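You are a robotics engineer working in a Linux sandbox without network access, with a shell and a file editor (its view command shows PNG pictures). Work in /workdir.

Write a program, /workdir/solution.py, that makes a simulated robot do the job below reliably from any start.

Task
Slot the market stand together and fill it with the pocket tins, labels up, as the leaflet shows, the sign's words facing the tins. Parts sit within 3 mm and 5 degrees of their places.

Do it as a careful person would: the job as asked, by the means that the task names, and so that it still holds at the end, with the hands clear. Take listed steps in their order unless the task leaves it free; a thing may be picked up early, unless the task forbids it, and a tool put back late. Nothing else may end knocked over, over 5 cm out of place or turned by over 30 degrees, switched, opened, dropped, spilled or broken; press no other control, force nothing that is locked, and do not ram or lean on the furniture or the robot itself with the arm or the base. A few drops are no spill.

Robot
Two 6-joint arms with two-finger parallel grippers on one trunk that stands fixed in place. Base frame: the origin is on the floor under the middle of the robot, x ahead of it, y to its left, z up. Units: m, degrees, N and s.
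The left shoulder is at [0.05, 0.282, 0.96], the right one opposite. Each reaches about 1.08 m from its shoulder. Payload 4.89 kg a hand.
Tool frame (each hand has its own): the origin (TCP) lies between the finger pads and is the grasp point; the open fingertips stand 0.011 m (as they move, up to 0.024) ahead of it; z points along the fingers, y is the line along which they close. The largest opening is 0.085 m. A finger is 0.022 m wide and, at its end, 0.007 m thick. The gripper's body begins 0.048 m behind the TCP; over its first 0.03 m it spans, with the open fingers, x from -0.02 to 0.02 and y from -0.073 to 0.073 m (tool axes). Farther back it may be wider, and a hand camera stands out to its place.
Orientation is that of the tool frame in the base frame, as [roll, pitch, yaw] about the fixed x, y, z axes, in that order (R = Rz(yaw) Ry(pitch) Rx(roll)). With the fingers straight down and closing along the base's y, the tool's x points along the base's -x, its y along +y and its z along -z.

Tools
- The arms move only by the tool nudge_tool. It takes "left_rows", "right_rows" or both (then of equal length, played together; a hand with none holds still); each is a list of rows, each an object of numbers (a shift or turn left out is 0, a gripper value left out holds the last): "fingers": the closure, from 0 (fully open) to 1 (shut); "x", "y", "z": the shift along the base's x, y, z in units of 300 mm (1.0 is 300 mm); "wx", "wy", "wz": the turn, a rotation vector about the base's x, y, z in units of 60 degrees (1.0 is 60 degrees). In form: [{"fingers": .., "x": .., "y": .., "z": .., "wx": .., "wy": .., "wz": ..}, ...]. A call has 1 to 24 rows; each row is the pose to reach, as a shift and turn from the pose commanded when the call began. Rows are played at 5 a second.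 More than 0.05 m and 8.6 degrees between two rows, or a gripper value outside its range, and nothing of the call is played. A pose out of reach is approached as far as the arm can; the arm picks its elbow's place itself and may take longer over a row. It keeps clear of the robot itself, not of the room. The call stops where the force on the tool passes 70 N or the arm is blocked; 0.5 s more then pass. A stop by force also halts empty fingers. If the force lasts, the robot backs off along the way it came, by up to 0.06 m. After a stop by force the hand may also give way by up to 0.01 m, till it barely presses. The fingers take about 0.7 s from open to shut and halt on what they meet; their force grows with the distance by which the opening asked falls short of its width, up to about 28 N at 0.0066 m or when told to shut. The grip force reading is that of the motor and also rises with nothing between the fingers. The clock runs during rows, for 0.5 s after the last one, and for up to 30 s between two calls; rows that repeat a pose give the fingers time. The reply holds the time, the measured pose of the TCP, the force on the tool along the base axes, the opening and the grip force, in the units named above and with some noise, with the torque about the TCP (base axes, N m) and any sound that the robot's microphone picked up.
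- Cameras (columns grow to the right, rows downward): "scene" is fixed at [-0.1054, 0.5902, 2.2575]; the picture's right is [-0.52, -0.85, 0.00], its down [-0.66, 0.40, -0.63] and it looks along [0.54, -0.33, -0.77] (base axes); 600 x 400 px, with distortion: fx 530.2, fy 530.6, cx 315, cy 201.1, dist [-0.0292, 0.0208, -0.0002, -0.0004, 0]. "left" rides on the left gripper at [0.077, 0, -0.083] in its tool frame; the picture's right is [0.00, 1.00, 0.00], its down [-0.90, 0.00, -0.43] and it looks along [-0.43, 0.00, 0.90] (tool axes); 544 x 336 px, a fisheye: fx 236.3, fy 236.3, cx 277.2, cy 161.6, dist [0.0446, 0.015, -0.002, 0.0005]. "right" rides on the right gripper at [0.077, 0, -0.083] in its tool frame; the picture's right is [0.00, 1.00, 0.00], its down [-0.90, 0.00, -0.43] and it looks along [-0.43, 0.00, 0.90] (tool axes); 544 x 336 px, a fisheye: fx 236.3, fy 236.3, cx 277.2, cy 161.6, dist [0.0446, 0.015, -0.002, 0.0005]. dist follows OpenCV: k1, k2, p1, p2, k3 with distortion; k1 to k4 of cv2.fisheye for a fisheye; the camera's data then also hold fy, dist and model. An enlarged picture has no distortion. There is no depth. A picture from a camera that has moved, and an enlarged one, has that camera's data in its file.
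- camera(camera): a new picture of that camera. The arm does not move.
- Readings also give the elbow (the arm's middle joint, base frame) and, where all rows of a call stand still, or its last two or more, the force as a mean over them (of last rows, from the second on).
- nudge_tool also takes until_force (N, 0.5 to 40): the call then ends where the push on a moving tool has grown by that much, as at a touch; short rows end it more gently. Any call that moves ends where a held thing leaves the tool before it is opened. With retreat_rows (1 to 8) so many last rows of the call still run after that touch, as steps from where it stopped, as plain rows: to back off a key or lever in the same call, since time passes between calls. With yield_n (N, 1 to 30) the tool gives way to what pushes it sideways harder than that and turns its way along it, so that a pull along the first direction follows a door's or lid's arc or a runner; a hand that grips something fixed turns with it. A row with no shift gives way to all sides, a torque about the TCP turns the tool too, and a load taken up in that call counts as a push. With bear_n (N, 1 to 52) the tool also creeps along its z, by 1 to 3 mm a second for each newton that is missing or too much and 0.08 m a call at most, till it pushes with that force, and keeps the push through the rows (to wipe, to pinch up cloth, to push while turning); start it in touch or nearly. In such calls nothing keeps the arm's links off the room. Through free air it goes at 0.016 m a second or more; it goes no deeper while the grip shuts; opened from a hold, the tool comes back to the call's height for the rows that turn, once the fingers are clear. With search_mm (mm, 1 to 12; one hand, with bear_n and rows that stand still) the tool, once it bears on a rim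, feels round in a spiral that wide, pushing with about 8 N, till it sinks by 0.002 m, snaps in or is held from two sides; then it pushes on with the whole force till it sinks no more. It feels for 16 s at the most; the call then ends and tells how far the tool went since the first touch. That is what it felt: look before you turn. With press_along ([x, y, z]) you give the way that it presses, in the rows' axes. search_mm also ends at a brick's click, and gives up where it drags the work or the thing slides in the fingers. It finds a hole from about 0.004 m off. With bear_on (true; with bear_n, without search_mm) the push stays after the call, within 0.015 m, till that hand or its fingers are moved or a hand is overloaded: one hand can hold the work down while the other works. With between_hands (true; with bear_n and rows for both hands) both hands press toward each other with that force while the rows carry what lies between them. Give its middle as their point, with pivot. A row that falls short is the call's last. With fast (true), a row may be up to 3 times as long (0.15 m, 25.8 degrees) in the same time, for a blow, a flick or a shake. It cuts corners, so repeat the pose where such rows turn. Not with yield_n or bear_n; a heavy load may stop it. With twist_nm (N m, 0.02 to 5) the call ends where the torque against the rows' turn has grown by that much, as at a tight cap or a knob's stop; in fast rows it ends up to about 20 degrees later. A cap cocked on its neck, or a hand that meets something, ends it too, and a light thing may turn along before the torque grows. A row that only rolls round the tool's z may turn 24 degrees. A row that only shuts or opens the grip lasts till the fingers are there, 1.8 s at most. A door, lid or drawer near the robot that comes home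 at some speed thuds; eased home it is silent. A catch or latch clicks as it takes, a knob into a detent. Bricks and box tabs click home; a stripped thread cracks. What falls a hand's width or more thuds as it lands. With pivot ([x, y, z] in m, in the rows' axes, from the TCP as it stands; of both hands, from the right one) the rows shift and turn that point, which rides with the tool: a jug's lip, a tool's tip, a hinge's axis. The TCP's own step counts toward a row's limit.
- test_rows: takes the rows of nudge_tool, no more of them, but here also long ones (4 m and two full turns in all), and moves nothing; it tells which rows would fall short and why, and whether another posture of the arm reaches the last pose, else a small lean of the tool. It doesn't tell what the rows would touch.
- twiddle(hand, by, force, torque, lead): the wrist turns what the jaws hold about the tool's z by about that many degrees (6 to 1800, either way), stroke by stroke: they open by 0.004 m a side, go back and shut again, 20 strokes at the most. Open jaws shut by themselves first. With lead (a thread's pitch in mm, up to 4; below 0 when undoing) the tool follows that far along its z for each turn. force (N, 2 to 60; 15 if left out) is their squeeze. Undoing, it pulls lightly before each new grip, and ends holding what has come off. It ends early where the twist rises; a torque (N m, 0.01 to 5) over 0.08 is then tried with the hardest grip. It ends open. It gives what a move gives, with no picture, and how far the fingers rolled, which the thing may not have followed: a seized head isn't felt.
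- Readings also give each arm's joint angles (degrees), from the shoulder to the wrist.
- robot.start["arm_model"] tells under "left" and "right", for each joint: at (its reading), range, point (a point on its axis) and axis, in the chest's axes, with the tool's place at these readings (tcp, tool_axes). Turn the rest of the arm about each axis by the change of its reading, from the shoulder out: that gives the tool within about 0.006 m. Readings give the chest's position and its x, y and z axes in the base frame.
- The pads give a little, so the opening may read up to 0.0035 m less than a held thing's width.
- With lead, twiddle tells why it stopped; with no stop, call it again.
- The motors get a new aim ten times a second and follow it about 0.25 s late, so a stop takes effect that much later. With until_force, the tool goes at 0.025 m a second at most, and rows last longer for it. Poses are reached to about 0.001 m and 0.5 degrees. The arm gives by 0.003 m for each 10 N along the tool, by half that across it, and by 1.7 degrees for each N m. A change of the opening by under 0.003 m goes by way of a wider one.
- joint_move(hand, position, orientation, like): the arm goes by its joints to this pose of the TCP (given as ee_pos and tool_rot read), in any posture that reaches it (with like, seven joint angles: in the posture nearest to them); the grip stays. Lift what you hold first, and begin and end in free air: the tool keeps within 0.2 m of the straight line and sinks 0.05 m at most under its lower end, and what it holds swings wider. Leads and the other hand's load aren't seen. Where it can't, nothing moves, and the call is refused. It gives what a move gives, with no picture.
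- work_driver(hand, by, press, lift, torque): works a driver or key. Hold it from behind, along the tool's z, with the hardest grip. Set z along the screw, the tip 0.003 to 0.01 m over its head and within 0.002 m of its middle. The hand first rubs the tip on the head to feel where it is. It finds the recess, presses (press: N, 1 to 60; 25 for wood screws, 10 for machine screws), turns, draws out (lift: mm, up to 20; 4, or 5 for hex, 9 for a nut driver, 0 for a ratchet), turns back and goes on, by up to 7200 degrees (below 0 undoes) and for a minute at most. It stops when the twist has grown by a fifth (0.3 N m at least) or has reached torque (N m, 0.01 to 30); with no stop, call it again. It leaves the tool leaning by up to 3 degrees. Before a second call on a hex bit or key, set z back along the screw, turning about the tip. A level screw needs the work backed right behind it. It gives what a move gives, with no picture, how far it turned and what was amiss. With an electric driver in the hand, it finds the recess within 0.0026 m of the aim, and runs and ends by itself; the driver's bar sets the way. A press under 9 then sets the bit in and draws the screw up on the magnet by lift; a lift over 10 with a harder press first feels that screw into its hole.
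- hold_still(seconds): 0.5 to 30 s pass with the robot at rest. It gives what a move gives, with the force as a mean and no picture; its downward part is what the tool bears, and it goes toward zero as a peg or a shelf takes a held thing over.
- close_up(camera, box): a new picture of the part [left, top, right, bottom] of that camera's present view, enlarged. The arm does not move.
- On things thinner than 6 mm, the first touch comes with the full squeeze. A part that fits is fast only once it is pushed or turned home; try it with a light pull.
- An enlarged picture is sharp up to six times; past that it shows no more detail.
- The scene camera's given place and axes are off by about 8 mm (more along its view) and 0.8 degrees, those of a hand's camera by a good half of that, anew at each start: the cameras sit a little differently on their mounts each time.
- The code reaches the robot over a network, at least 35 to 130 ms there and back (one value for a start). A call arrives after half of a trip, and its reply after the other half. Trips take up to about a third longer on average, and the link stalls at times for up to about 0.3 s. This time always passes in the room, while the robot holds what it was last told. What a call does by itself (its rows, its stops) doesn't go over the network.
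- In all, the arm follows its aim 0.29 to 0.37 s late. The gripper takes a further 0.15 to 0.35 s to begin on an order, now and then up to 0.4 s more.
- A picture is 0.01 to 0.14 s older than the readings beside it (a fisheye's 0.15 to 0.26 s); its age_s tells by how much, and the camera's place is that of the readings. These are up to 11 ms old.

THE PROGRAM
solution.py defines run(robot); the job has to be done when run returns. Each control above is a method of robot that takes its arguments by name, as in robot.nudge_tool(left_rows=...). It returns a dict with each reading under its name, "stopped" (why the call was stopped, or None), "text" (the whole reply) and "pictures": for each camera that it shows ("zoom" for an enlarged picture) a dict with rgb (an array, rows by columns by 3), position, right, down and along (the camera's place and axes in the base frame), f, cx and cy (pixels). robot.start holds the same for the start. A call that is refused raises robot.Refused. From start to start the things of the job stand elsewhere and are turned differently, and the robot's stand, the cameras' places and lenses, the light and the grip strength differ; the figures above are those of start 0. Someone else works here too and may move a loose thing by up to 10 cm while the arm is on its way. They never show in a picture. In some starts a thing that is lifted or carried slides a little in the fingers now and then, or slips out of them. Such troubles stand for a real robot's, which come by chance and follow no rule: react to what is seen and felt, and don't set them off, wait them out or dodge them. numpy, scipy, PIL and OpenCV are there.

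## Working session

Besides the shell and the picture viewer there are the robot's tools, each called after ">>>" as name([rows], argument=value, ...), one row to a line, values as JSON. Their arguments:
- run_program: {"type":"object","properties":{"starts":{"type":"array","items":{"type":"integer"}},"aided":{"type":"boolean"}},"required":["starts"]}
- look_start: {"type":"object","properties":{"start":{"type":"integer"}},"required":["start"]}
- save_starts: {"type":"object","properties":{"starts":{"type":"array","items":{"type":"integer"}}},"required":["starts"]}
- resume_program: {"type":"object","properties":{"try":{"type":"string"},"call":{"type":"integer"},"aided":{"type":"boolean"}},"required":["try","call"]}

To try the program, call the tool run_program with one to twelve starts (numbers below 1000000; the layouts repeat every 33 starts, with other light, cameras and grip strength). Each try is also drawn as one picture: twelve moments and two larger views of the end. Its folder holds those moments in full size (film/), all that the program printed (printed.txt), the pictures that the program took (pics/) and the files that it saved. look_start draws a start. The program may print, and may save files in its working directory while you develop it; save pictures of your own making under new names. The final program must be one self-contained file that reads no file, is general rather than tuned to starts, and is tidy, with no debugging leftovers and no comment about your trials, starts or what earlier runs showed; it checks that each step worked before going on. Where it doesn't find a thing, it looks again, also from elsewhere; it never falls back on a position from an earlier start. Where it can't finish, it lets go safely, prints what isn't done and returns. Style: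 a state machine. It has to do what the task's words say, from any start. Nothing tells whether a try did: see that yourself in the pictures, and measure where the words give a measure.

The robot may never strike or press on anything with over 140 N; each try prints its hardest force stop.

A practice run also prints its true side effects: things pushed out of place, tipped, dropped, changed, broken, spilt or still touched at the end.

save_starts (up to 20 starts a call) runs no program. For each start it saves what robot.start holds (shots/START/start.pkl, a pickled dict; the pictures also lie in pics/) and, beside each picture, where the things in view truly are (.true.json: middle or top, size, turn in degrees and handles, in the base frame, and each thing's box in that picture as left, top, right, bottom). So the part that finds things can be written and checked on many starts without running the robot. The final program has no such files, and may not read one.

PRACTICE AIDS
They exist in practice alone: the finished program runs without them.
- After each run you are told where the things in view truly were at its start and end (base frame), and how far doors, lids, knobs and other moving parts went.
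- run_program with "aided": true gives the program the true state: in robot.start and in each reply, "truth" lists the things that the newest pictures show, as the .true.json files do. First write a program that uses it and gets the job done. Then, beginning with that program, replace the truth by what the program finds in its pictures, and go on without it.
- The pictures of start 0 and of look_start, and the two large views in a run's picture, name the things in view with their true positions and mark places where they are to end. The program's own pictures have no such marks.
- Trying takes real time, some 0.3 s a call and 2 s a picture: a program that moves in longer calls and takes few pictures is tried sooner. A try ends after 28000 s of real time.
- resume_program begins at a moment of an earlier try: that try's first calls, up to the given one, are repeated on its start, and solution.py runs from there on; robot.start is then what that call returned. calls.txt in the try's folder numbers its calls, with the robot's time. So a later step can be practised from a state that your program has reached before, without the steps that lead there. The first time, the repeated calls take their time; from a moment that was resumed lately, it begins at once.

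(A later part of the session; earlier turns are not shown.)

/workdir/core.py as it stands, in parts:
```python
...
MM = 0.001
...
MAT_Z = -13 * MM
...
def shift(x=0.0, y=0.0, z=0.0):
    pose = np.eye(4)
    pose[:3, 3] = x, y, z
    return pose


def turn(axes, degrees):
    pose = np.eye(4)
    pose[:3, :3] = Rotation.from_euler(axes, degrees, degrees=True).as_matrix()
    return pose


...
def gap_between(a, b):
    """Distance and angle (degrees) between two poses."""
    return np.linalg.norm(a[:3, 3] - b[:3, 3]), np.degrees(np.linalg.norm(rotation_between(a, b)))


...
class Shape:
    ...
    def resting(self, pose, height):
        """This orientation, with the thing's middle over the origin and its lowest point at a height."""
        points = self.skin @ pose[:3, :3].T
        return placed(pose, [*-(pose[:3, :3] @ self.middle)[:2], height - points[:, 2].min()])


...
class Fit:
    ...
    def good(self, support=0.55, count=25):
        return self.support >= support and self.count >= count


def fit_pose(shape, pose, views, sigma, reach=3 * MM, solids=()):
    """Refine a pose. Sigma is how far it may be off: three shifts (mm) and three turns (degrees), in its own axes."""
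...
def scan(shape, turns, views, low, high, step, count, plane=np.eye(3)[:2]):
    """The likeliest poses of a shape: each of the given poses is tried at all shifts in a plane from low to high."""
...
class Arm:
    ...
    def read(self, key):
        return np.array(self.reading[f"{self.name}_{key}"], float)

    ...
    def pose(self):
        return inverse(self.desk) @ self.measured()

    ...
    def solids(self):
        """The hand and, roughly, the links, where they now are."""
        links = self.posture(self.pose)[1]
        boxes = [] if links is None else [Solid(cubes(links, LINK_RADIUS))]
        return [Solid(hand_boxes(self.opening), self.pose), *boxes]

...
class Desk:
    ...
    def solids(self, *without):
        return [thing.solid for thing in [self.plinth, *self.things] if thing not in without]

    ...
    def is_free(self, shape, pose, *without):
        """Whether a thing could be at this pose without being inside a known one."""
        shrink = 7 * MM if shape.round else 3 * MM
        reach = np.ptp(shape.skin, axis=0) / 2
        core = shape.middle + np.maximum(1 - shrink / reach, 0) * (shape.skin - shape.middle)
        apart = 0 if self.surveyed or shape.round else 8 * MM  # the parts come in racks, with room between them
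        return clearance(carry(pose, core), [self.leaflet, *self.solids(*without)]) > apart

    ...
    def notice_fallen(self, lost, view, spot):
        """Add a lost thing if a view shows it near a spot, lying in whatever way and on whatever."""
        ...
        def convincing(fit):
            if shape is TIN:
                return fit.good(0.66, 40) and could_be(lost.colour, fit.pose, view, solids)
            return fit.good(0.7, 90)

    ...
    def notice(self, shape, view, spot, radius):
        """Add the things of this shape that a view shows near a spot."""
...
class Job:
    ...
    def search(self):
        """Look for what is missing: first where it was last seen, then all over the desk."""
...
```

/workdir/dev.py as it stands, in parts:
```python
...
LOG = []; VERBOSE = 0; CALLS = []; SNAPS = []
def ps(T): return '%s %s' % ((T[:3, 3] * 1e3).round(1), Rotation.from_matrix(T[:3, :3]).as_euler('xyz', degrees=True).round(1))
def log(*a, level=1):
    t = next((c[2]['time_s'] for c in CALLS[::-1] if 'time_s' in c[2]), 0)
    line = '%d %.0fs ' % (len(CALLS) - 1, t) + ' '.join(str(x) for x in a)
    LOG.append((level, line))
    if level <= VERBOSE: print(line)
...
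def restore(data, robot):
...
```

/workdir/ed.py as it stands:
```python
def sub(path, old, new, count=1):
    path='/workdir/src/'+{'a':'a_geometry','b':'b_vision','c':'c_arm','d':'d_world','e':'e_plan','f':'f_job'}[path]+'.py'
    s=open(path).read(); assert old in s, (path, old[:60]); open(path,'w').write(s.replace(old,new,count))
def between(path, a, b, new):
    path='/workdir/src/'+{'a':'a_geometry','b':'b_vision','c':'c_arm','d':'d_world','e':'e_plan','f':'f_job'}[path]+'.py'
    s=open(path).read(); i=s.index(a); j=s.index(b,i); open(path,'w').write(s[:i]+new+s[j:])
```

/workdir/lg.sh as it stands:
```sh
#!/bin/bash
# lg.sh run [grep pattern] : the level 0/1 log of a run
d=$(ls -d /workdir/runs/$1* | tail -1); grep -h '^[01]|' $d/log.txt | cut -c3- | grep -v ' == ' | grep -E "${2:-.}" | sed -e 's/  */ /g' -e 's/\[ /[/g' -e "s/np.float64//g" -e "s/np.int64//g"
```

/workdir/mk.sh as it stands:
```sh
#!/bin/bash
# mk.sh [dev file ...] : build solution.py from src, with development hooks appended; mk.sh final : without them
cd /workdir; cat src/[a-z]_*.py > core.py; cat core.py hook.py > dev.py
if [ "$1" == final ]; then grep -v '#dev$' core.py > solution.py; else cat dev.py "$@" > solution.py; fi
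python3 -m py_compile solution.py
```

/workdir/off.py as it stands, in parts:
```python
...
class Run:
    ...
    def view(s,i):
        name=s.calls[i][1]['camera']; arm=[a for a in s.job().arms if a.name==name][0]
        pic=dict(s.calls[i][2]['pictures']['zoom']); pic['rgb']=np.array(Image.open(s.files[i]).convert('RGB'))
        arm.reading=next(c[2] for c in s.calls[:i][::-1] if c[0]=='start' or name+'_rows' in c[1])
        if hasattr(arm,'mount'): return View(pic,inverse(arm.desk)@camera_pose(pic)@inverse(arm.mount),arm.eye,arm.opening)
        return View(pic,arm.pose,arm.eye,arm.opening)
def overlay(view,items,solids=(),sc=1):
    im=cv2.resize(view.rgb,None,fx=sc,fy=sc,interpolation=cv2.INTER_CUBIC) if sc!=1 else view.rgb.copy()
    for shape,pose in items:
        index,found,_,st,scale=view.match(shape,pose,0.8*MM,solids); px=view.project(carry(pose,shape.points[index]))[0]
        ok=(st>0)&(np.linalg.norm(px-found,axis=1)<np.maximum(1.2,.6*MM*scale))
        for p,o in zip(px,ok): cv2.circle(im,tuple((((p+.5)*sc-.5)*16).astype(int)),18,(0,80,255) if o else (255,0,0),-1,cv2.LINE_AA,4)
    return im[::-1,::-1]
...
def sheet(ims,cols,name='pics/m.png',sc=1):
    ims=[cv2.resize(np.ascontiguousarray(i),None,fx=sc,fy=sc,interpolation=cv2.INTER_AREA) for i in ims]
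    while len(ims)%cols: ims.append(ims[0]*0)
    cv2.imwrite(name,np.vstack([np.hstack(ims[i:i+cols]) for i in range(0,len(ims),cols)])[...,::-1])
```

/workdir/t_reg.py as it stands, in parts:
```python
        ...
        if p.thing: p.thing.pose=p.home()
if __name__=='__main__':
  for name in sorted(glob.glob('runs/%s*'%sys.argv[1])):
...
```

```bash
cd /workdir && for s in 552 553 560; do echo "#### $s"; ./lg.sh 042_start$s 'DROP|found fallen|found shelf|shelf cost|drag|inspect|approach|HALT|offer|take over|SOUND' | awk '/DROP/{f=1} f' | cut -c1-135 | head -24; done; echo "#### 557"; ./lg.sh 042_start557 'DROP|found fallen|found shelf|shelf cost|drag|HALT|offer|take over|SOUND' | awk '/DROP/{f=1} f' | cut -c1-135 | head -20
```

```text
#### 552
87 212s DROP lowest shelf row 11 of 22 [-87.6 -6. 106.5] [0.3 -0.1 -63.8]
90 216s HALTED the held thing left the tool
93 220s found fallen shelf [-251.6 161.3 31.9] [-90.6 0.1 -90. ] 0.75 94
93 220s lowest shelf cost -60.1 ('left', '[-251.6 161.3 31.9] [-90.6 0.1 -90. ]', '[30. 0. -11.] [0. 0. 180.]')
95 253s inspect ('[-262.4 161.3 32. ] [-69.4 0.1 -89.9]', (0.71), (77))
97 257s approach [-262.8 164.8 33.1] [-69.3 -0.5 -90.2] [71. 10.] 100 [0. 0. 19.1] [180. 35. 180.]
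103 316s found fallen shelf [-142.5 13.8 40.7] [142.9 -4.5 -93.3] 0.76 93
103 316s lowest shelf cost -45.6 ('right', '[-142.5 13.8 40.7] [142.9 -4.5 -93.3]', '[38.7 0. -13.7] [0. -25. -0.]')
106 347s inspect ('[-140.5 8.4 43. ] [146.6 -2.4 -91.5]', (0.37), (61))
111 386s found fallen shelf [-114.5 34.8 29.5] [115.2 -0.7 -90.3] 0.84 92
111 386s lowest shelf cost 9.7 ('left', '[-29.3 320.7 -4.7] [-0. -0. 6.5]', '[-0. 0. 16.5] [180. 0. 180.]')
113 416s inspect ('[-29.8 323.2 -5.5] [-0.1 -0.3 2.9]', (0.95), (253))
115 419s approach [-30.4 323.8 -4.5] [0.3 0.1 2.7] [89. 98.] 433 [0. 0. 16.5] [180. 0. 180.]
131 450s middle shelf cost 14.5 ('left', '[-20.6 243.3 -4.4] [-0.2 0. 6.5]', '[-0. 0. 19.2] [-180. 25. -180.]')
133 453s inspect ('[-18.3 244.1 -5.2] [-0.1 -0.2 7.2]', (0.55), (145))
135 456s found shelf [-101.6 244.2 6.1] [-0. -0.1 -15.5] 0.95 208
135 456s found shelf [-18.6 243.2 -4.9] [-0.1 0. 7.1] 0.93 141
135 456s middle shelf cost -84.6 ('left', '[-101.6 244.2 6.1] [-0. -0.1 -15.5]', '[-30. 0. 19.] [-180. 20. -180.]')
137 462s inspect ('[-101.7 244. 5.4] [0.3 -0.3 -15.6]', (0.86), (221))
139 466s approach [-101.4 244.3 5.8] [0.7 0. -15.5] [79. 85.] 404 [-30. 0. 19.] [-180. 20. -180.]
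144 477s DROP middle shelf row 5 of 20 [-98.2 11.6 95.8] [0.5 -0.1 -49. ]
147 482s HALTED the held thing left the tool
148 483s middle shelf cost 15.1 ('left', '[-18.6 243.2 -4.9] [-0.1 0. 7.1]', '[0. -0. 19.2] [-180. 25. -180.]')
150 486s inspect ('[-17.7 243.7 -6.1] [-0.2 -0.3 6.8]', (0.6), (159))
#### 553
88 218s DROP lowest shelf row 13 of 32 [-146.1 32.6 78.2] [1.1 -18.6 -18.6]
91 224s HALTED the held thing left the tool
96 260s found fallen shelf [-18.3 315.6 28.6] [175.5 -2.6 -5.5] 0.76 122
96 260s lowest shelf cost -63.9 ('left', '[-18.3 315.6 28.6] [175.5 -2.6 -5.5]', '[30. 0. -11.] [0. 0. 180.]')
98 293s inspect ('[-11.6 315.3 18.4] [177. -1.3 -7.5]', (0.28), (45))
102 331s found fallen shelf [-12.9 261.2 20.1] [-175.7 -1.6 -7.6] 0.75 123
102 331s lowest shelf cost -62.3 ('left', '[-12.9 261.2 20.1] [-175.7 -1.6 -7.6]', '[30. 0. -11.] [0. 0. 180.]')
104 363s inspect ('[-14.1 257.3 12.3] [179.6 -3.4 -7.1]', (0.68), (112))
106 369s approach [-14.1 256.5 10.7] [178.8 -2.1 -7.8] [60. 63.] 179 [15. 0. -11.] [0. 0. 180.]
112 385s offer ('[-117.6 -1.1 199.8] [-84.2 -30. -152.8]', '[-15. 0. 16.5] [180. 0. -0.]')
116 395s take over [0.7 0.1 -1. ] [-0. -0.1 -0.5] 0.61 133
#### 560
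136 312s DROP lowest shelf row 15 of 31 [-160.6 8.2 79.6] [1.3 -7.3 -40. ]
139 317s HALTED the held thing left the tool
142 321s found fallen shelf [-47.6 182.2 46.8] [81.6 -1. 0.6] 0.70 102
142 321s lowest shelf cost 10.0 ('left', '[-16.9 329.5 -5.1] [-0. 0. 0.5]', '[0. -0. 18.1] [180. 10. 180.]')
144 353s inspect ('[-17.1 329.9 -5.3] [0.1 -0.1 0.5]', (0.96), (254))
146 356s approach [-17.1 330.4 -4.7] [0.3 0.1 0.4] [94. 97.] 460 [0. -0. 18.1] [-180. 10. -180.]
161 386s middle shelf cost 23.7 ('left', '[-16.1 251.4 -4.9] [-0.1 0. 0.5]', '[-0. 0. 18.8] [180. 40. 180.]')
163 390s inspect ('[-15.9 252.2 -5.2] [0. -0.1 0.5]', (0.96), (254))
165 395s approach [-15.9 252.6 -4.6] [0.3 0.2 0.4] [95. 91.] 456 [0. 0. 18.8] [180. 40. 180.]
170 407s DROP middle shelf row 9 of 25 [-71.7 -11.7 109.3] [0.1 -0.3 -41.7]
173 412s HALTED the held thing left the tool
176 416s found shelf [-90.2 247.4 -3.6] [0. 0.2 -160.6] 0.74 175
176 416s middle shelf cost -80.1 ('left', '[-90.2 247.4 -3.6] [0. 0.2 -160.6]', '[-15. 0. 19.] [180. -20. -0.]')
178 421s inspect ('[-89.2 248.2 -6.2] [2. 6.3 -160.7]', (0.95), (235))
180 425s approach [-89.5 248.7 -5.5] [1.7 6.2 -160.7] [95. 100.] 435 [-15. 0. 19.2] [180. -25. -0.]
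184 434s HALTED stopped in row 7 (left hand): the held thing left the tool; the commanded pose is now the measured one
187 437s found shelf [-89.2 249.3 -10.6] [0.1 0. 17.9] 0.78 207
187 437s middle shelf cost -71.2 ('left', '[-89.2 249.3 -10.6] [0.1 0. 17.9]', '[37. 0. 24.5] [-180. -20. -180.]')
189 444s inspect ('[-87.9 247.8 -9.9] [-2. -3. 16.3]', (0.65), (163))
191 448s approach [-88.4 249.8 -5.5] [-1.4 -6.2 17.6] [93. 97.] 443 [37. 0. 24.5] [180. -20. 180.]
205 478s top shelf cost inf False
209 513s found fallen shelf [-50.2 156.8 105.4] [99.6 39.2 6.7] 0.81 116
209 513s top shelf cost -76.3 ('right', '[-50.2 156.8 105.4] [99.6 39.2 6.7]', '[-0. 0. 18.8] [180. -40. 0.]')
212 550s inspect ('[-44.9 155.5 105.9] [116.9 39.7 13.6]', (0.31), (43))
#### 557
87 196s DROP lowest shelf row 10 of 22 [-79.3 20.2 107. ] [-0.1 -0. -55.9]
90 201s HALTED the held thing left the tool
93 205s found fallen shelf [-109.6 250.4 15.2] [-16.7 -15.3 -27.8] 0.87 206
93 205s lowest shelf cost -90.5 ('left', '[-109.6 250.4 15.2] [-16.7 -15.3 -27.8]', '[-0. 0. 16.5] [-180. 0. -180.]')
101 250s HALTED stopped in row 8 (left hand): the held thing left the tool; the commanded pose is now the measured one
104 255s found fallen shelf [-107.5 249.2 6.1] [0.1 -0.1 -15.4] 0.92 228
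104 255s lowest shelf cost -88.1 ('left', '[-107.5 249.2 6.1] [0.1 -0.1 -15.4]', '[-15. -0. 18.1] [-180. 10. -180.]')
121 326s middle shelf cost 8.7 ('left', '[-26.5 332.2 -5.2] [-0.1 -0. 7.5]', '[0. 0. 17.4] [-180. 5. -180.]')
130 344s DROP middle shelf row 10 of 24 [-91.1 13.3 94.1] [0. -0.4 -55.2]
133 349s HALTED the held thing left the tool
148 470s found fallen shelf [-70.3 -1.2 44.7] [175.4 -0.9 -90.4] 0.75 115
148 470s middle shelf cost -54.6 ('left', '[-70.3 -1.2 44.7] [175.4 -0.9 -90.4]', '[30. 0. -11.] [0. 0. 180.]')
159 525s offer ('[-117.5 -2. 200.4] [0.4 85.2 -59.3]', '[0. 0. 18.1] [180. 10. -0.]')
162 530s take over [-1.3 0.6 -1. ] [-0.1 0.7 -0.7] 0.36 78
210 628s found fallen shelf [-5.5 9.4 73.9] [-179.8 0.1 -90.3] 0.99 149
210 628s middle shelf cost -53.7 ('right', '[-5.5 9.4 73.9] [-179.8 0.1 -90.3]', '[30. -0. -11.] [0. 0. -0.]')
221 686s offer ('[-118.1 -2.6 200.9] [118.5 56.8 -125.5]', '[0. 0. 17.4] [180. 5. 180.]')
225 696s take over [1.2 -0.4 -1.2] [0.2 -0.3 -0.5] 0.98 214
242 730s top shelf cost 14.6 ('left', '[-16.3 255. -5.3] [-0.1 -0. 7.5]', '[0. 0. 19.1] [180. 35. 180.]')
250 747s SOUND ['heard: thud']
```

```bash
cd /workdir && python3 - <<'EOF'
import glob,cv2,numpy as np
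ims=[]
for s in (552,553,557,560):
    fs=sorted(glob.glob('/workdir/runs/042_start%d/film/*'%s))
    if s==552: print([f.split('/')[-1] for f in fs])
    im=cv2.imread(fs[11]); ims.append(cv2.resize(im,(600,400)))
cv2.imwrite('/workdir/pics/m.png',np.vstack([np.hstack(ims[:2]),np.hstack(ims[2:])]))
EOF
```

```text
['00_0s.png', '01_39s.png', '02_62s.png', '03_93s.png', '04_128s.png', '05_153s.png', '06_193s.png', '07_253s.png', '08_387s.png', '09_490s.png', '10_593s.png', '11_776s.png']
```

View /workdir/pics/m.png

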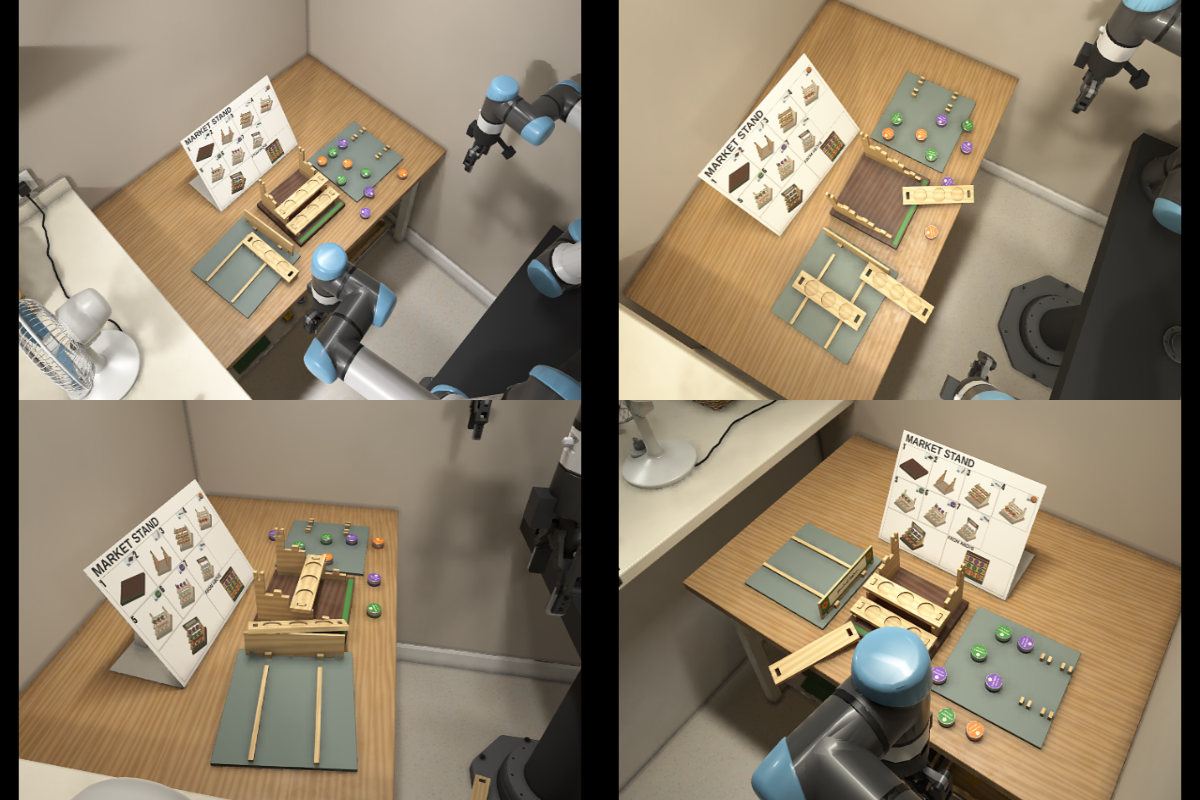

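```bash
cd /workdir && ./lg.sh 042_start552 'DROP|found fallen|found shelf|shelf cost|drag|inspect|approach|HALT|offer|take over|SOUND' | awk '/DROP top/{f=1} f' | cut -c1-135 | head -24
python3 - <<'EOF'
import glob,re
# every 'found fallen' in the dev logs, with the next inspect's support
for sh in ('shelf','side','sign'):
    out=[]
    for d in sorted(glob.glob('/workdir/runs/0[34]*')):
        try: L=open(d+'/log.txt').read().split('\n')
        except: continue
        for i,l in enumerate(L):
            if 'found fallen '+sh in l:
                nx=next((m for m in L[i:i+400] if ' inspect ' in m),''); m=re.search(r'float64\(([0-9.]+)\)',nx)
                out.append('%s/%s>%s'%(*l.split()[-2:],m[1] if m else '-'))
    print(sh,' '.join(sorted(out)))
EOF
nproc
```

```text
180 552s DROP top shelf row 12 of 28 [-103. 3.2 107.3] [0.5 0.1 -46.5]
183 557s HALTED the held thing left the tool
184 559s top shelf cost inf False
186 563s found fallen shelf [-229.7 10.3 31.1] [90.8 0.2 -89.9] 0.71 92
186 563s top shelf cost -73.0 ('left', '[-229.7 10.3 31.1] [90.8 0.2 -89.9]', '[-15. 0. 18.3] [180. -45. -0.]')
188 593s inspect ('[-231.3 10.7 29.8] [90.6 1.8 -92.1]', (0.02), (4))
194 660s found fallen shelf [-143.7 -30.3 15.8] [-55.7 -1.5 -91. ] 0.77 90
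194 660s top shelf cost inf False
197 696s found fallen shelf [-242.3 -79.6 30.8] [93.6 -0.4 -90. ] 0.73 94
197 696s top shelf cost -74.6 ('right', '[-242.3 -79.6 30.8] [93.6 -0.4 -90. ]', '[15. 0. 18.3] [180. -45. 180.]')
199 723s inspect ('[-244.9 -79.6 29.1] [97.1 0.1 -89.9]', (0.13), (32))
203 752s found fallen shelf [-259.9 -54. -1. ] [-69.5 -0.4 -90.1] 0.79 99
shelf 0.70/102>0.96 0.70/91>- 0.71/92>0.02 0.73/119>- 0.73/119>- 0.73/119>0.65 0.73/94>0.13 0.74/121>- 0.75/115>0.57 0.75/123>0.68 0.75/94>0.71 0.76/122>0.28 0.76/93>0.37 0.77/90>0.13 0.78/118>0.98 0.79/99>- 0.80/194>0.84 0.81/116>0.31 0.83/220>0.84 0.84/92>0.95 0.87/206>0.9 0.90/208>0.92 0.90/215>0.94 0.91/226>0.89 0.92/106>0.13 0.92/228>0.91 0.92/229>0.9 0.93/230>0.91 0.94/232>0.93 0.94/233>0.92 0.95/227>0.98 0.96/236>0.92 0.97/223>0.98 0.98/213>0.96 0.98/242>0.95 0.98/242>0.96 0.99/149>0.99 0.99/245>0.97 0.99/246>0.97 1.00/154>0.99 1.00/154>0.99 1.00/156>0.99 1.00/218>0.96 1.00/218>0.98 1.00/234>1.0 1.00/247>0.96
side 0.80/319>0.82 0.82/285>0.89 0.82/295>0.9 0.83/253>0.8 0.84/216>0.85 0.84/297>0.88
sign 0.79/209>0.65 0.80/201>0.68 0.86/222>0.75 0.92/213>0.77 0.95/193>-
2
```

```bash
cd /workdir && cat > _e.py <<'EOF'
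from ed import *
sub('d',"return fit.good(0.7, 90)","return fit.good(0.72, 135)")
EOF
python3 _e.py; ./mk.sh
cat > t_srch.py <<'EOF'
from off import *
import sys
def search_views(r, after, n):
    """job at the first SEARCH after a call, and the views taken in SEARCH states from there on"""
    snaps=[s for s in r.snaps if s[0]>=after]; first=next(s for s in snaps if s[1]=='SEARCH')
    vs=[i for s,t in zip(snaps,snaps[1:]) if s[1]=='SEARCH' for i in range(s[0]+1,t[0]+1) if i in r.files]
    return first,vs[:n]
def spot_of(v):
    c,d=v.camera[:3,3],v.camera[:3,2]; return c+d*(MAT_Z-c[2])/d[2]
if __name__=='__main__':
  ims=[]
  for arg in sys.argv[2:]:
    name,after,n=arg.split(':'); r=Run(name); first,vs=search_views(r,int(after),int(n))
    for i in vs:
        job=restore(first[2],None); D=job.desk; lost=D.lost[-1]; v=r.view(i); t=time.process_time(); del LOG[:]; spot=spot_of(v)
        D.notice(lost.shape,v,spot,0.16)
        if lost in D.lost: D.notice_fallen(lost,v,spot)
        ok=lost not in D.lost
        print(name,i,'lost',(lost.middle*1e3).round(),'spot',(spot[:2]*1e3).round(),'%.0fs'%(time.process_time()-t),re.sub(' +',' ',next((l for _,l in LOG if ('found' if ok else 'fallen') in l),''))[6:],flush=True)
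        ims.append(cv2.putText(overlay(v,[(lost.shape,D.things[-1].pose)] if ok else []).copy(),'%s.%d'%(name[-3:],i),(200,30),0,1,(255,0,0),2))
  sheet(ims,4,name='pics/%s.png'%sys.argv[1],sc=.6)
EOF
python3 t_srch.py m1 042_start552:183:4 042_start553:91:4 > _a.txt & python3 t_srch.py m2 042_start557:133:4 042_start560:139:1 042_start552:90:3 > _b.txt; wait; cat _a.txt _b.txt; python3 -c "
import cv2,numpy as np
cv2.imwrite('/workdir/pics/m.png',np.vstack([cv2.imread('/workdir/pics/m%d.png'%i) for i in (1,2)]))"
```

```text
042_start557 136 lost [-113.  129.  115.] spot [-112.  129.] 41s fallen? shelf [-237.4 100.6 93.6] [ 88.6 19.9 -90.3] 0.76 80
042_start557 138 lost [-113.  129.  115.] spot [-114.  130.] 40s fallen? shelf [-89.4 -5.8 65.5] [-158.4 -0.1 -90.1] 0.78 83
042_start557 140 lost [-113.  129.  115.] spot [-112.  128.] 39s fallen? shelf [-69.4 15.5 32.8] [ -5.8 -1.2 -90.3] 0.61 161
042_start557 143 lost [-113.  129.  115.] spot [ -32. -399.] 22s fallen? shelf [ 69.3 -320.1 20.7] [-140.4 -2.7 -92.2] 0.68 81
042_start560 142 lost [-177.  158.   92.] spot [-179.  158.] 34s fallen? shelf [-211.5 137.6 8. ] [-178.9 -15.1 -31.5] 0.68 111
042_start552 93 lost [-113.   89.  120.] spot [-114.   89.] 37s fallen? shelf [-240. 149.2 75.1] [ 89.3 0. -89.9] 0.76 94
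042_start552 99 lost [-113.   89.  120.] spot [-257.  162.] 17s found fallen shelf [-99.8 240.8 5.1] [ 0.3 -0.3 -15.6] 0.81 161
042_start552 101 lost [-113.   89.  120.] spot [-257.  162.] 17s found fallen shelf [-101.7 241.3 6.7] [ -2.4 0.8 -15.5] 0.84 168Traceback (most recent call last):
  File "/workdir/t_srch.py", line 15, in <module>
    job=restore(first[2],None); D=job.desk; lost=D.lost[-1]; v=r.view(i); t=time.process_time(); del LOG[:]; spot=spot_of(v)
                                                 ~~~~~~^^^^
IndexError: list index out of range
Traceback (most recent call last):
  File "<string>", line 3, in <module>
    cv2.imwrite('/workdir/pics/m.png',np.vstack([cv2.imread('/workdir/pics/m%d.png'%i) for i in (1,2)]))
                                      ~~~~~~~~~^^^^^^^^^^^^^^^^^^^^^^^^^^^^^^^^^^^^^^^^^^^^^^^^^^^^^^^^
ValueError: all the input array dimensions except for the concatenation axis must match exactly, but along dimension 1, the array at index 0 has size 1800 and the array at index 1 has size 1304
```

View /workdir/pics/m.png

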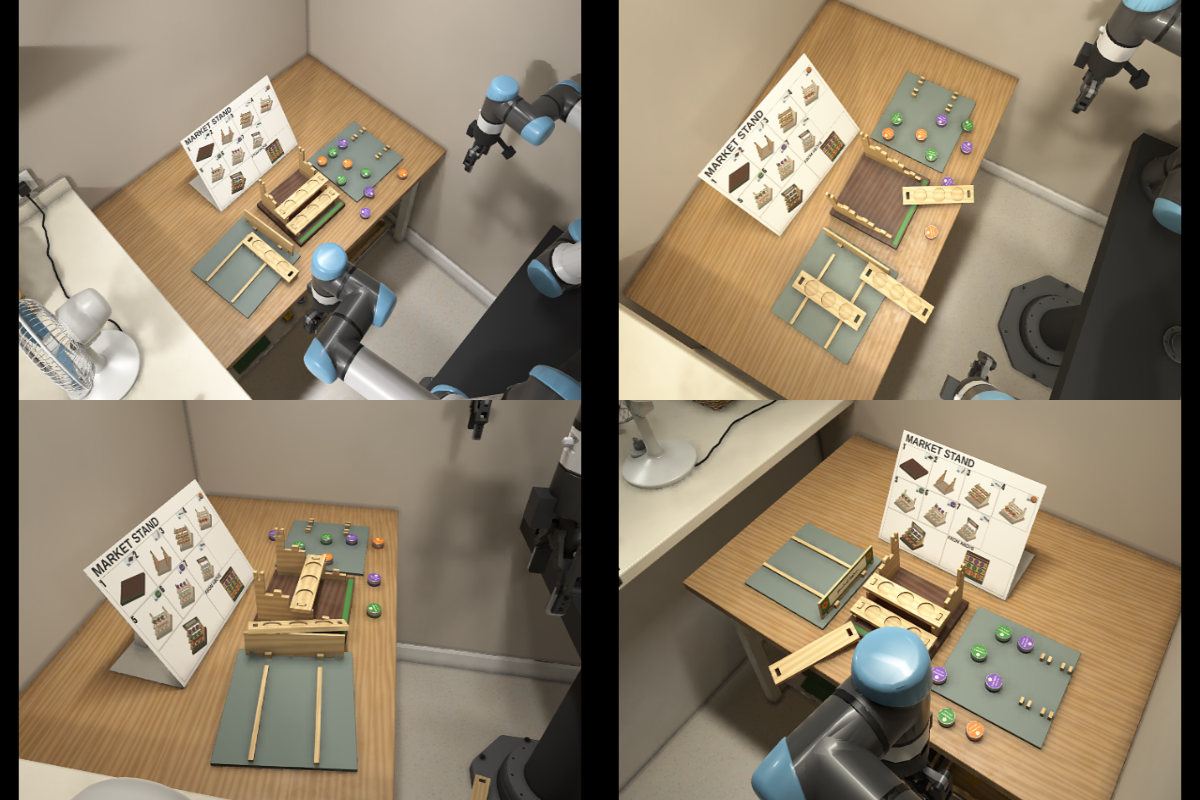

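View /workdir/pics/m2.png

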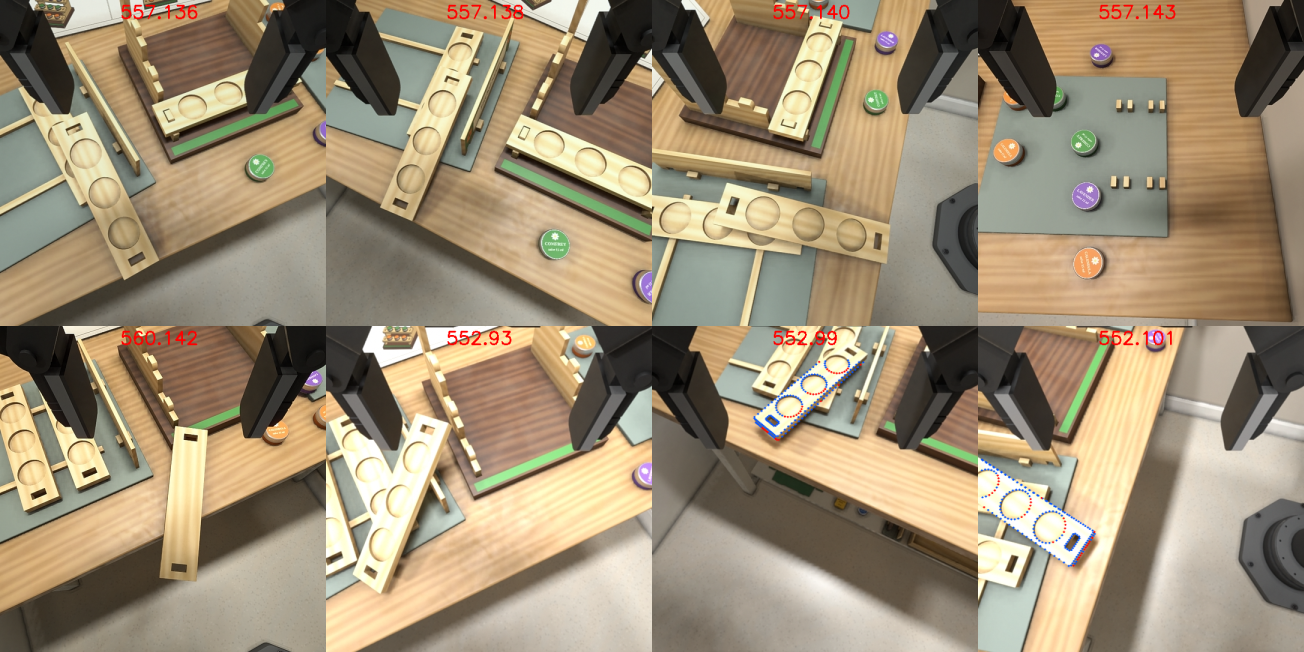

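```bash
cd /workdir && python3 t_srch.py m1 042_start553:91:4
```

```text
042_start553 94 lost [-168.  193.   92.] spot [-169.  193.] 35s fallen? shelf [-174.7 210.9 16. ] [-36. -14.4 3.1] 0.62 154
042_start553 96 lost [-168.  193.   92.] spot [-169.  194.] 36s fallen? shelf [-18.3 315.5 28.6] [175.5 -2.6 -5.5] 0.76 122
042_start553 100 lost [-168.  193.   92.] spot [-18. 315.] 40s fallen? shelf [-20.2 325.7 22.7] [173.3 -0.2 -3.9] 0.61 100
042_start553 102 lost [-168.  193.   92.] spot [-18. 315.] 39s fallen? shelf [-12.9 261.1 20. ] [-175.7 -1.7 -7.5] 0.75 124
```

View /workdir/pics/m1.png

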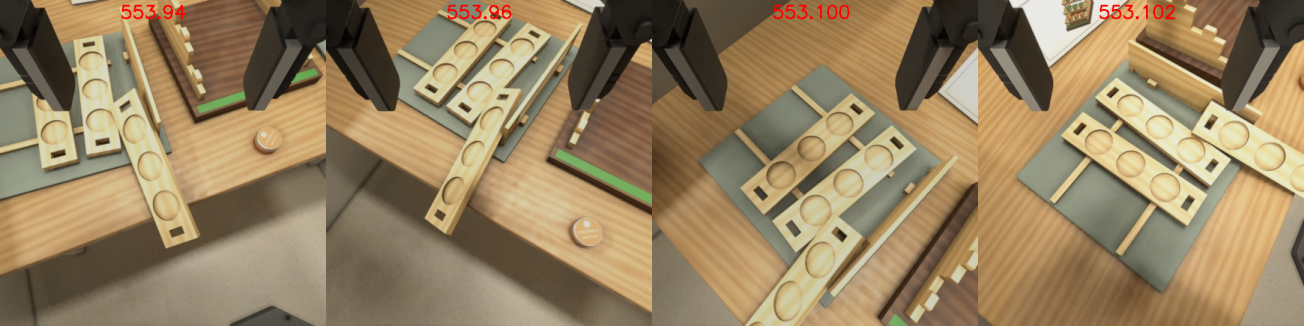

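```bash
cd /workdir && cat > t_hard.py <<'EOF'
from t_srch import *
HARD=[('042_start557',133,(136,138,140)),('042_start552',90,(93,)),('042_start553',91,(94,96)),('042_start560',139,(142,))]
def hard(part=None):
    k=0
    for name,after,views in HARD:
        r=Run(name); first,_=search_views(r,after,1)
        for i in views:
            k+=1
            if part is None or k%2==part:
                job=restore(first[2],None); v=r.view(i)
                yield '%s.%d'%(name[-3:],i),job.desk,job.desk.lost[-1],v,spot_of(v)
EOF
cat > _t.py <<'EOF'
from t_hard import *
for name,D,lost,v,spot in hard(int(sys.argv[1])):
    shape=lost.shape; solids=D.solids(); t=time.process_time()
    low, high = np.maximum(spot[:2] - 0.16, (-0.25, -0.61)), np.minimum(spot[:2] + 0.16, (0.34, 0.6))
    G=[]
    for roll,h in itertools.product((0,180),np.arange(-0.016,0.06,0.022)):
        for g in scan(shape,[shape.resting(turn('xz',[roll,a]),h) for a in range(0,180,4)],[v],low,high,5*MM,4): G.append(g)
    sig=(15,15,15,12,12,12)
    F=sorted((fit_pose(shape,g,[v],sig,10*MM,solids) for g in G),key=lambda f:-f.merit)
    def show(tag,F): print(name,tag,'%.0fs'%(time.process_time()-t),' | '.join(re.sub(' +',' ','%s %.2f %d %s'%(ps(f.pose),f.support,f.count,'F' if D.is_free(shape,f.pose) else 'x')) for f in F[:2]),flush=True)
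    show('r0',F)
    for rnd in range(3):
        L=[shift(*shape.middle)@turn(a,d)@shift(*-shape.middle) for a,d in zip('xxxyy',(0,-12,12,-10,10))]+[shift(x=s) for s in(-.012,.012)]
        best=[]
        for f in F:
            if all(gap_between(f.pose,b.pose)[0]>.004 or gap_between(f.pose,b.pose)[1]>3 for b in best): best.append(f)
        F=sorted(best[:5]+[fit_pose(shape,f.pose@l,[v],sig,10*MM,solids) for f in best[:5] for l in L],key=lambda f:-f.merit)
        show('r%d'%(rnd+1),F[:1])
EOF
python3 _t.py 0 > _a.txt & python3 _t.py 1 > _b.txt; wait; cat _a.txt _b.txt
```

```text
557.138 r0 7s [-128.6 221.7 4.9] [ 1. -13.4 4.4] 0.90 222 F | [-64.5 -0.9 20. ] [-0.1 0. 89.9] 0.98 185 x
557.138 r1 9s [-128.6 221.7 4.9] [ 1. -13.4 4.4] 0.90 222 F
557.138 r2 11s [-128.6 221.7 4.9] [ 1. -13.4 4.4] 0.90 222 F
557.138 r3 13s [-128.6 221.7 4.9] [ 1. -13.4 4.4] 0.90 222 F
552.93 r0 7s [-100.1 208.6 41. ] [-166.8 19.4 132.7] 0.93 147 x | [-91.8 208.2 29. ] [-170. 21.4 131.8] 0.75 117 x
552.93 r1 9s [-99.7 204.2 30.9] [ 13.5 19.4 132.7] 0.84 201 x
552.93 r2 11s [-99.7 204.2 30.9] [ 13.5 19.4 132.7] 0.84 201 x
552.93 r3 13s [-99.7 204.2 30.9] [ 13.5 19.4 132.7] 0.84 201 x
553.96 r0 6s [ -9.8 329.5 -4.3] [ -0. -0. 176.2] 0.92 243 x | [-14.5 254.9 -4.1] [ 0. -0.1 171.7] 0.84 201 x
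553.96 r1 8s [ -9.8 329.5 -4.3] [ -0. -0. 176.2] 0.92 243 x
553.96 r2 10s [ -9.8 329.5 -4.3] [ -0. -0. 176.2] 0.92 243 x
553.96 r3 12s [ -9.8 329.5 -4.3] [ -0. -0. 176.2] 0.92 243 x
557.136 r0 7s [-128.7 222.5 4.6] [ 1.5 -13.3 4.4] 1.00 242 F | [-131.3 222. 15.1] [-178.7 -13.4 4.4] 1.00 158 F
557.136 r1 9s [-128.7 222.5 4.6] [ 1.5 -13.3 4.4] 1.00 242 F
557.136 r2 11s [-128.7 222.5 4.6] [ 1.5 -13.3 4.4] 1.00 242 F
557.136 r3 13s [-128.7 222.5 4.6] [ 1.5 -13.3 4.4] 1.00 242 F
557.140 r0 7s [-129.4 222.3 4.9] [ -0.6 -13.4 4.3] 0.98 242 F | [-65.2 0.1 20.3] [-0.1 0. 90. ] 0.84 217 x
557.140 r1 9s [-129.4 222.3 4.9] [ -0.6 -13.4 4.3] 0.98 242 F
557.140 r2 11s [-129.4 222.3 4.9] [ -0.6 -13.4 4.3] 0.98 242 F
557.140 r3 13s [-129.4 222.3 4.9] [ -0.6 -13.4 4.3] 0.98 242 F
553.94 r0 6s [-14.3 255. -3.9] [ 0.3 0. 171.7] 0.86 203 x | [-13.7 255.1 -4.6] [ 0.1 0.2 171.7] 0.86 201 x
553.94 r1 8s [-173.3 209.8 3.6] [-33.8 -9.1 2.3] 0.91 223 x
553.94 r2 10s [-173.3 209.8 3.6] [-33.8 -9.1 2.3] 0.91 223 x
553.94 r3 12s [-173.3 209.8 3.6] [-33.8 -9.1 2.3] 0.91 223 x
560.142 r0 6s [-209.3 136.6 -6. ] [178.2 9.3 148.8] 1.00 163 F | [-209.3 136.6 -5.7] [178.2 9.1 148.8] 1.00 163 F
560.142 r1 8s [-209.3 136.6 -6. ] [178.2 9.3 148.8] 1.00 163 F
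560.142 r2 10s [-209.3 136.6 -6. ] [178.2 9.3 148.8] 1.00 163 F
560.142 r3 12s [-209.3 136.6 -6. ] [178.2 9.3 148.8] 1.00 163 F
```

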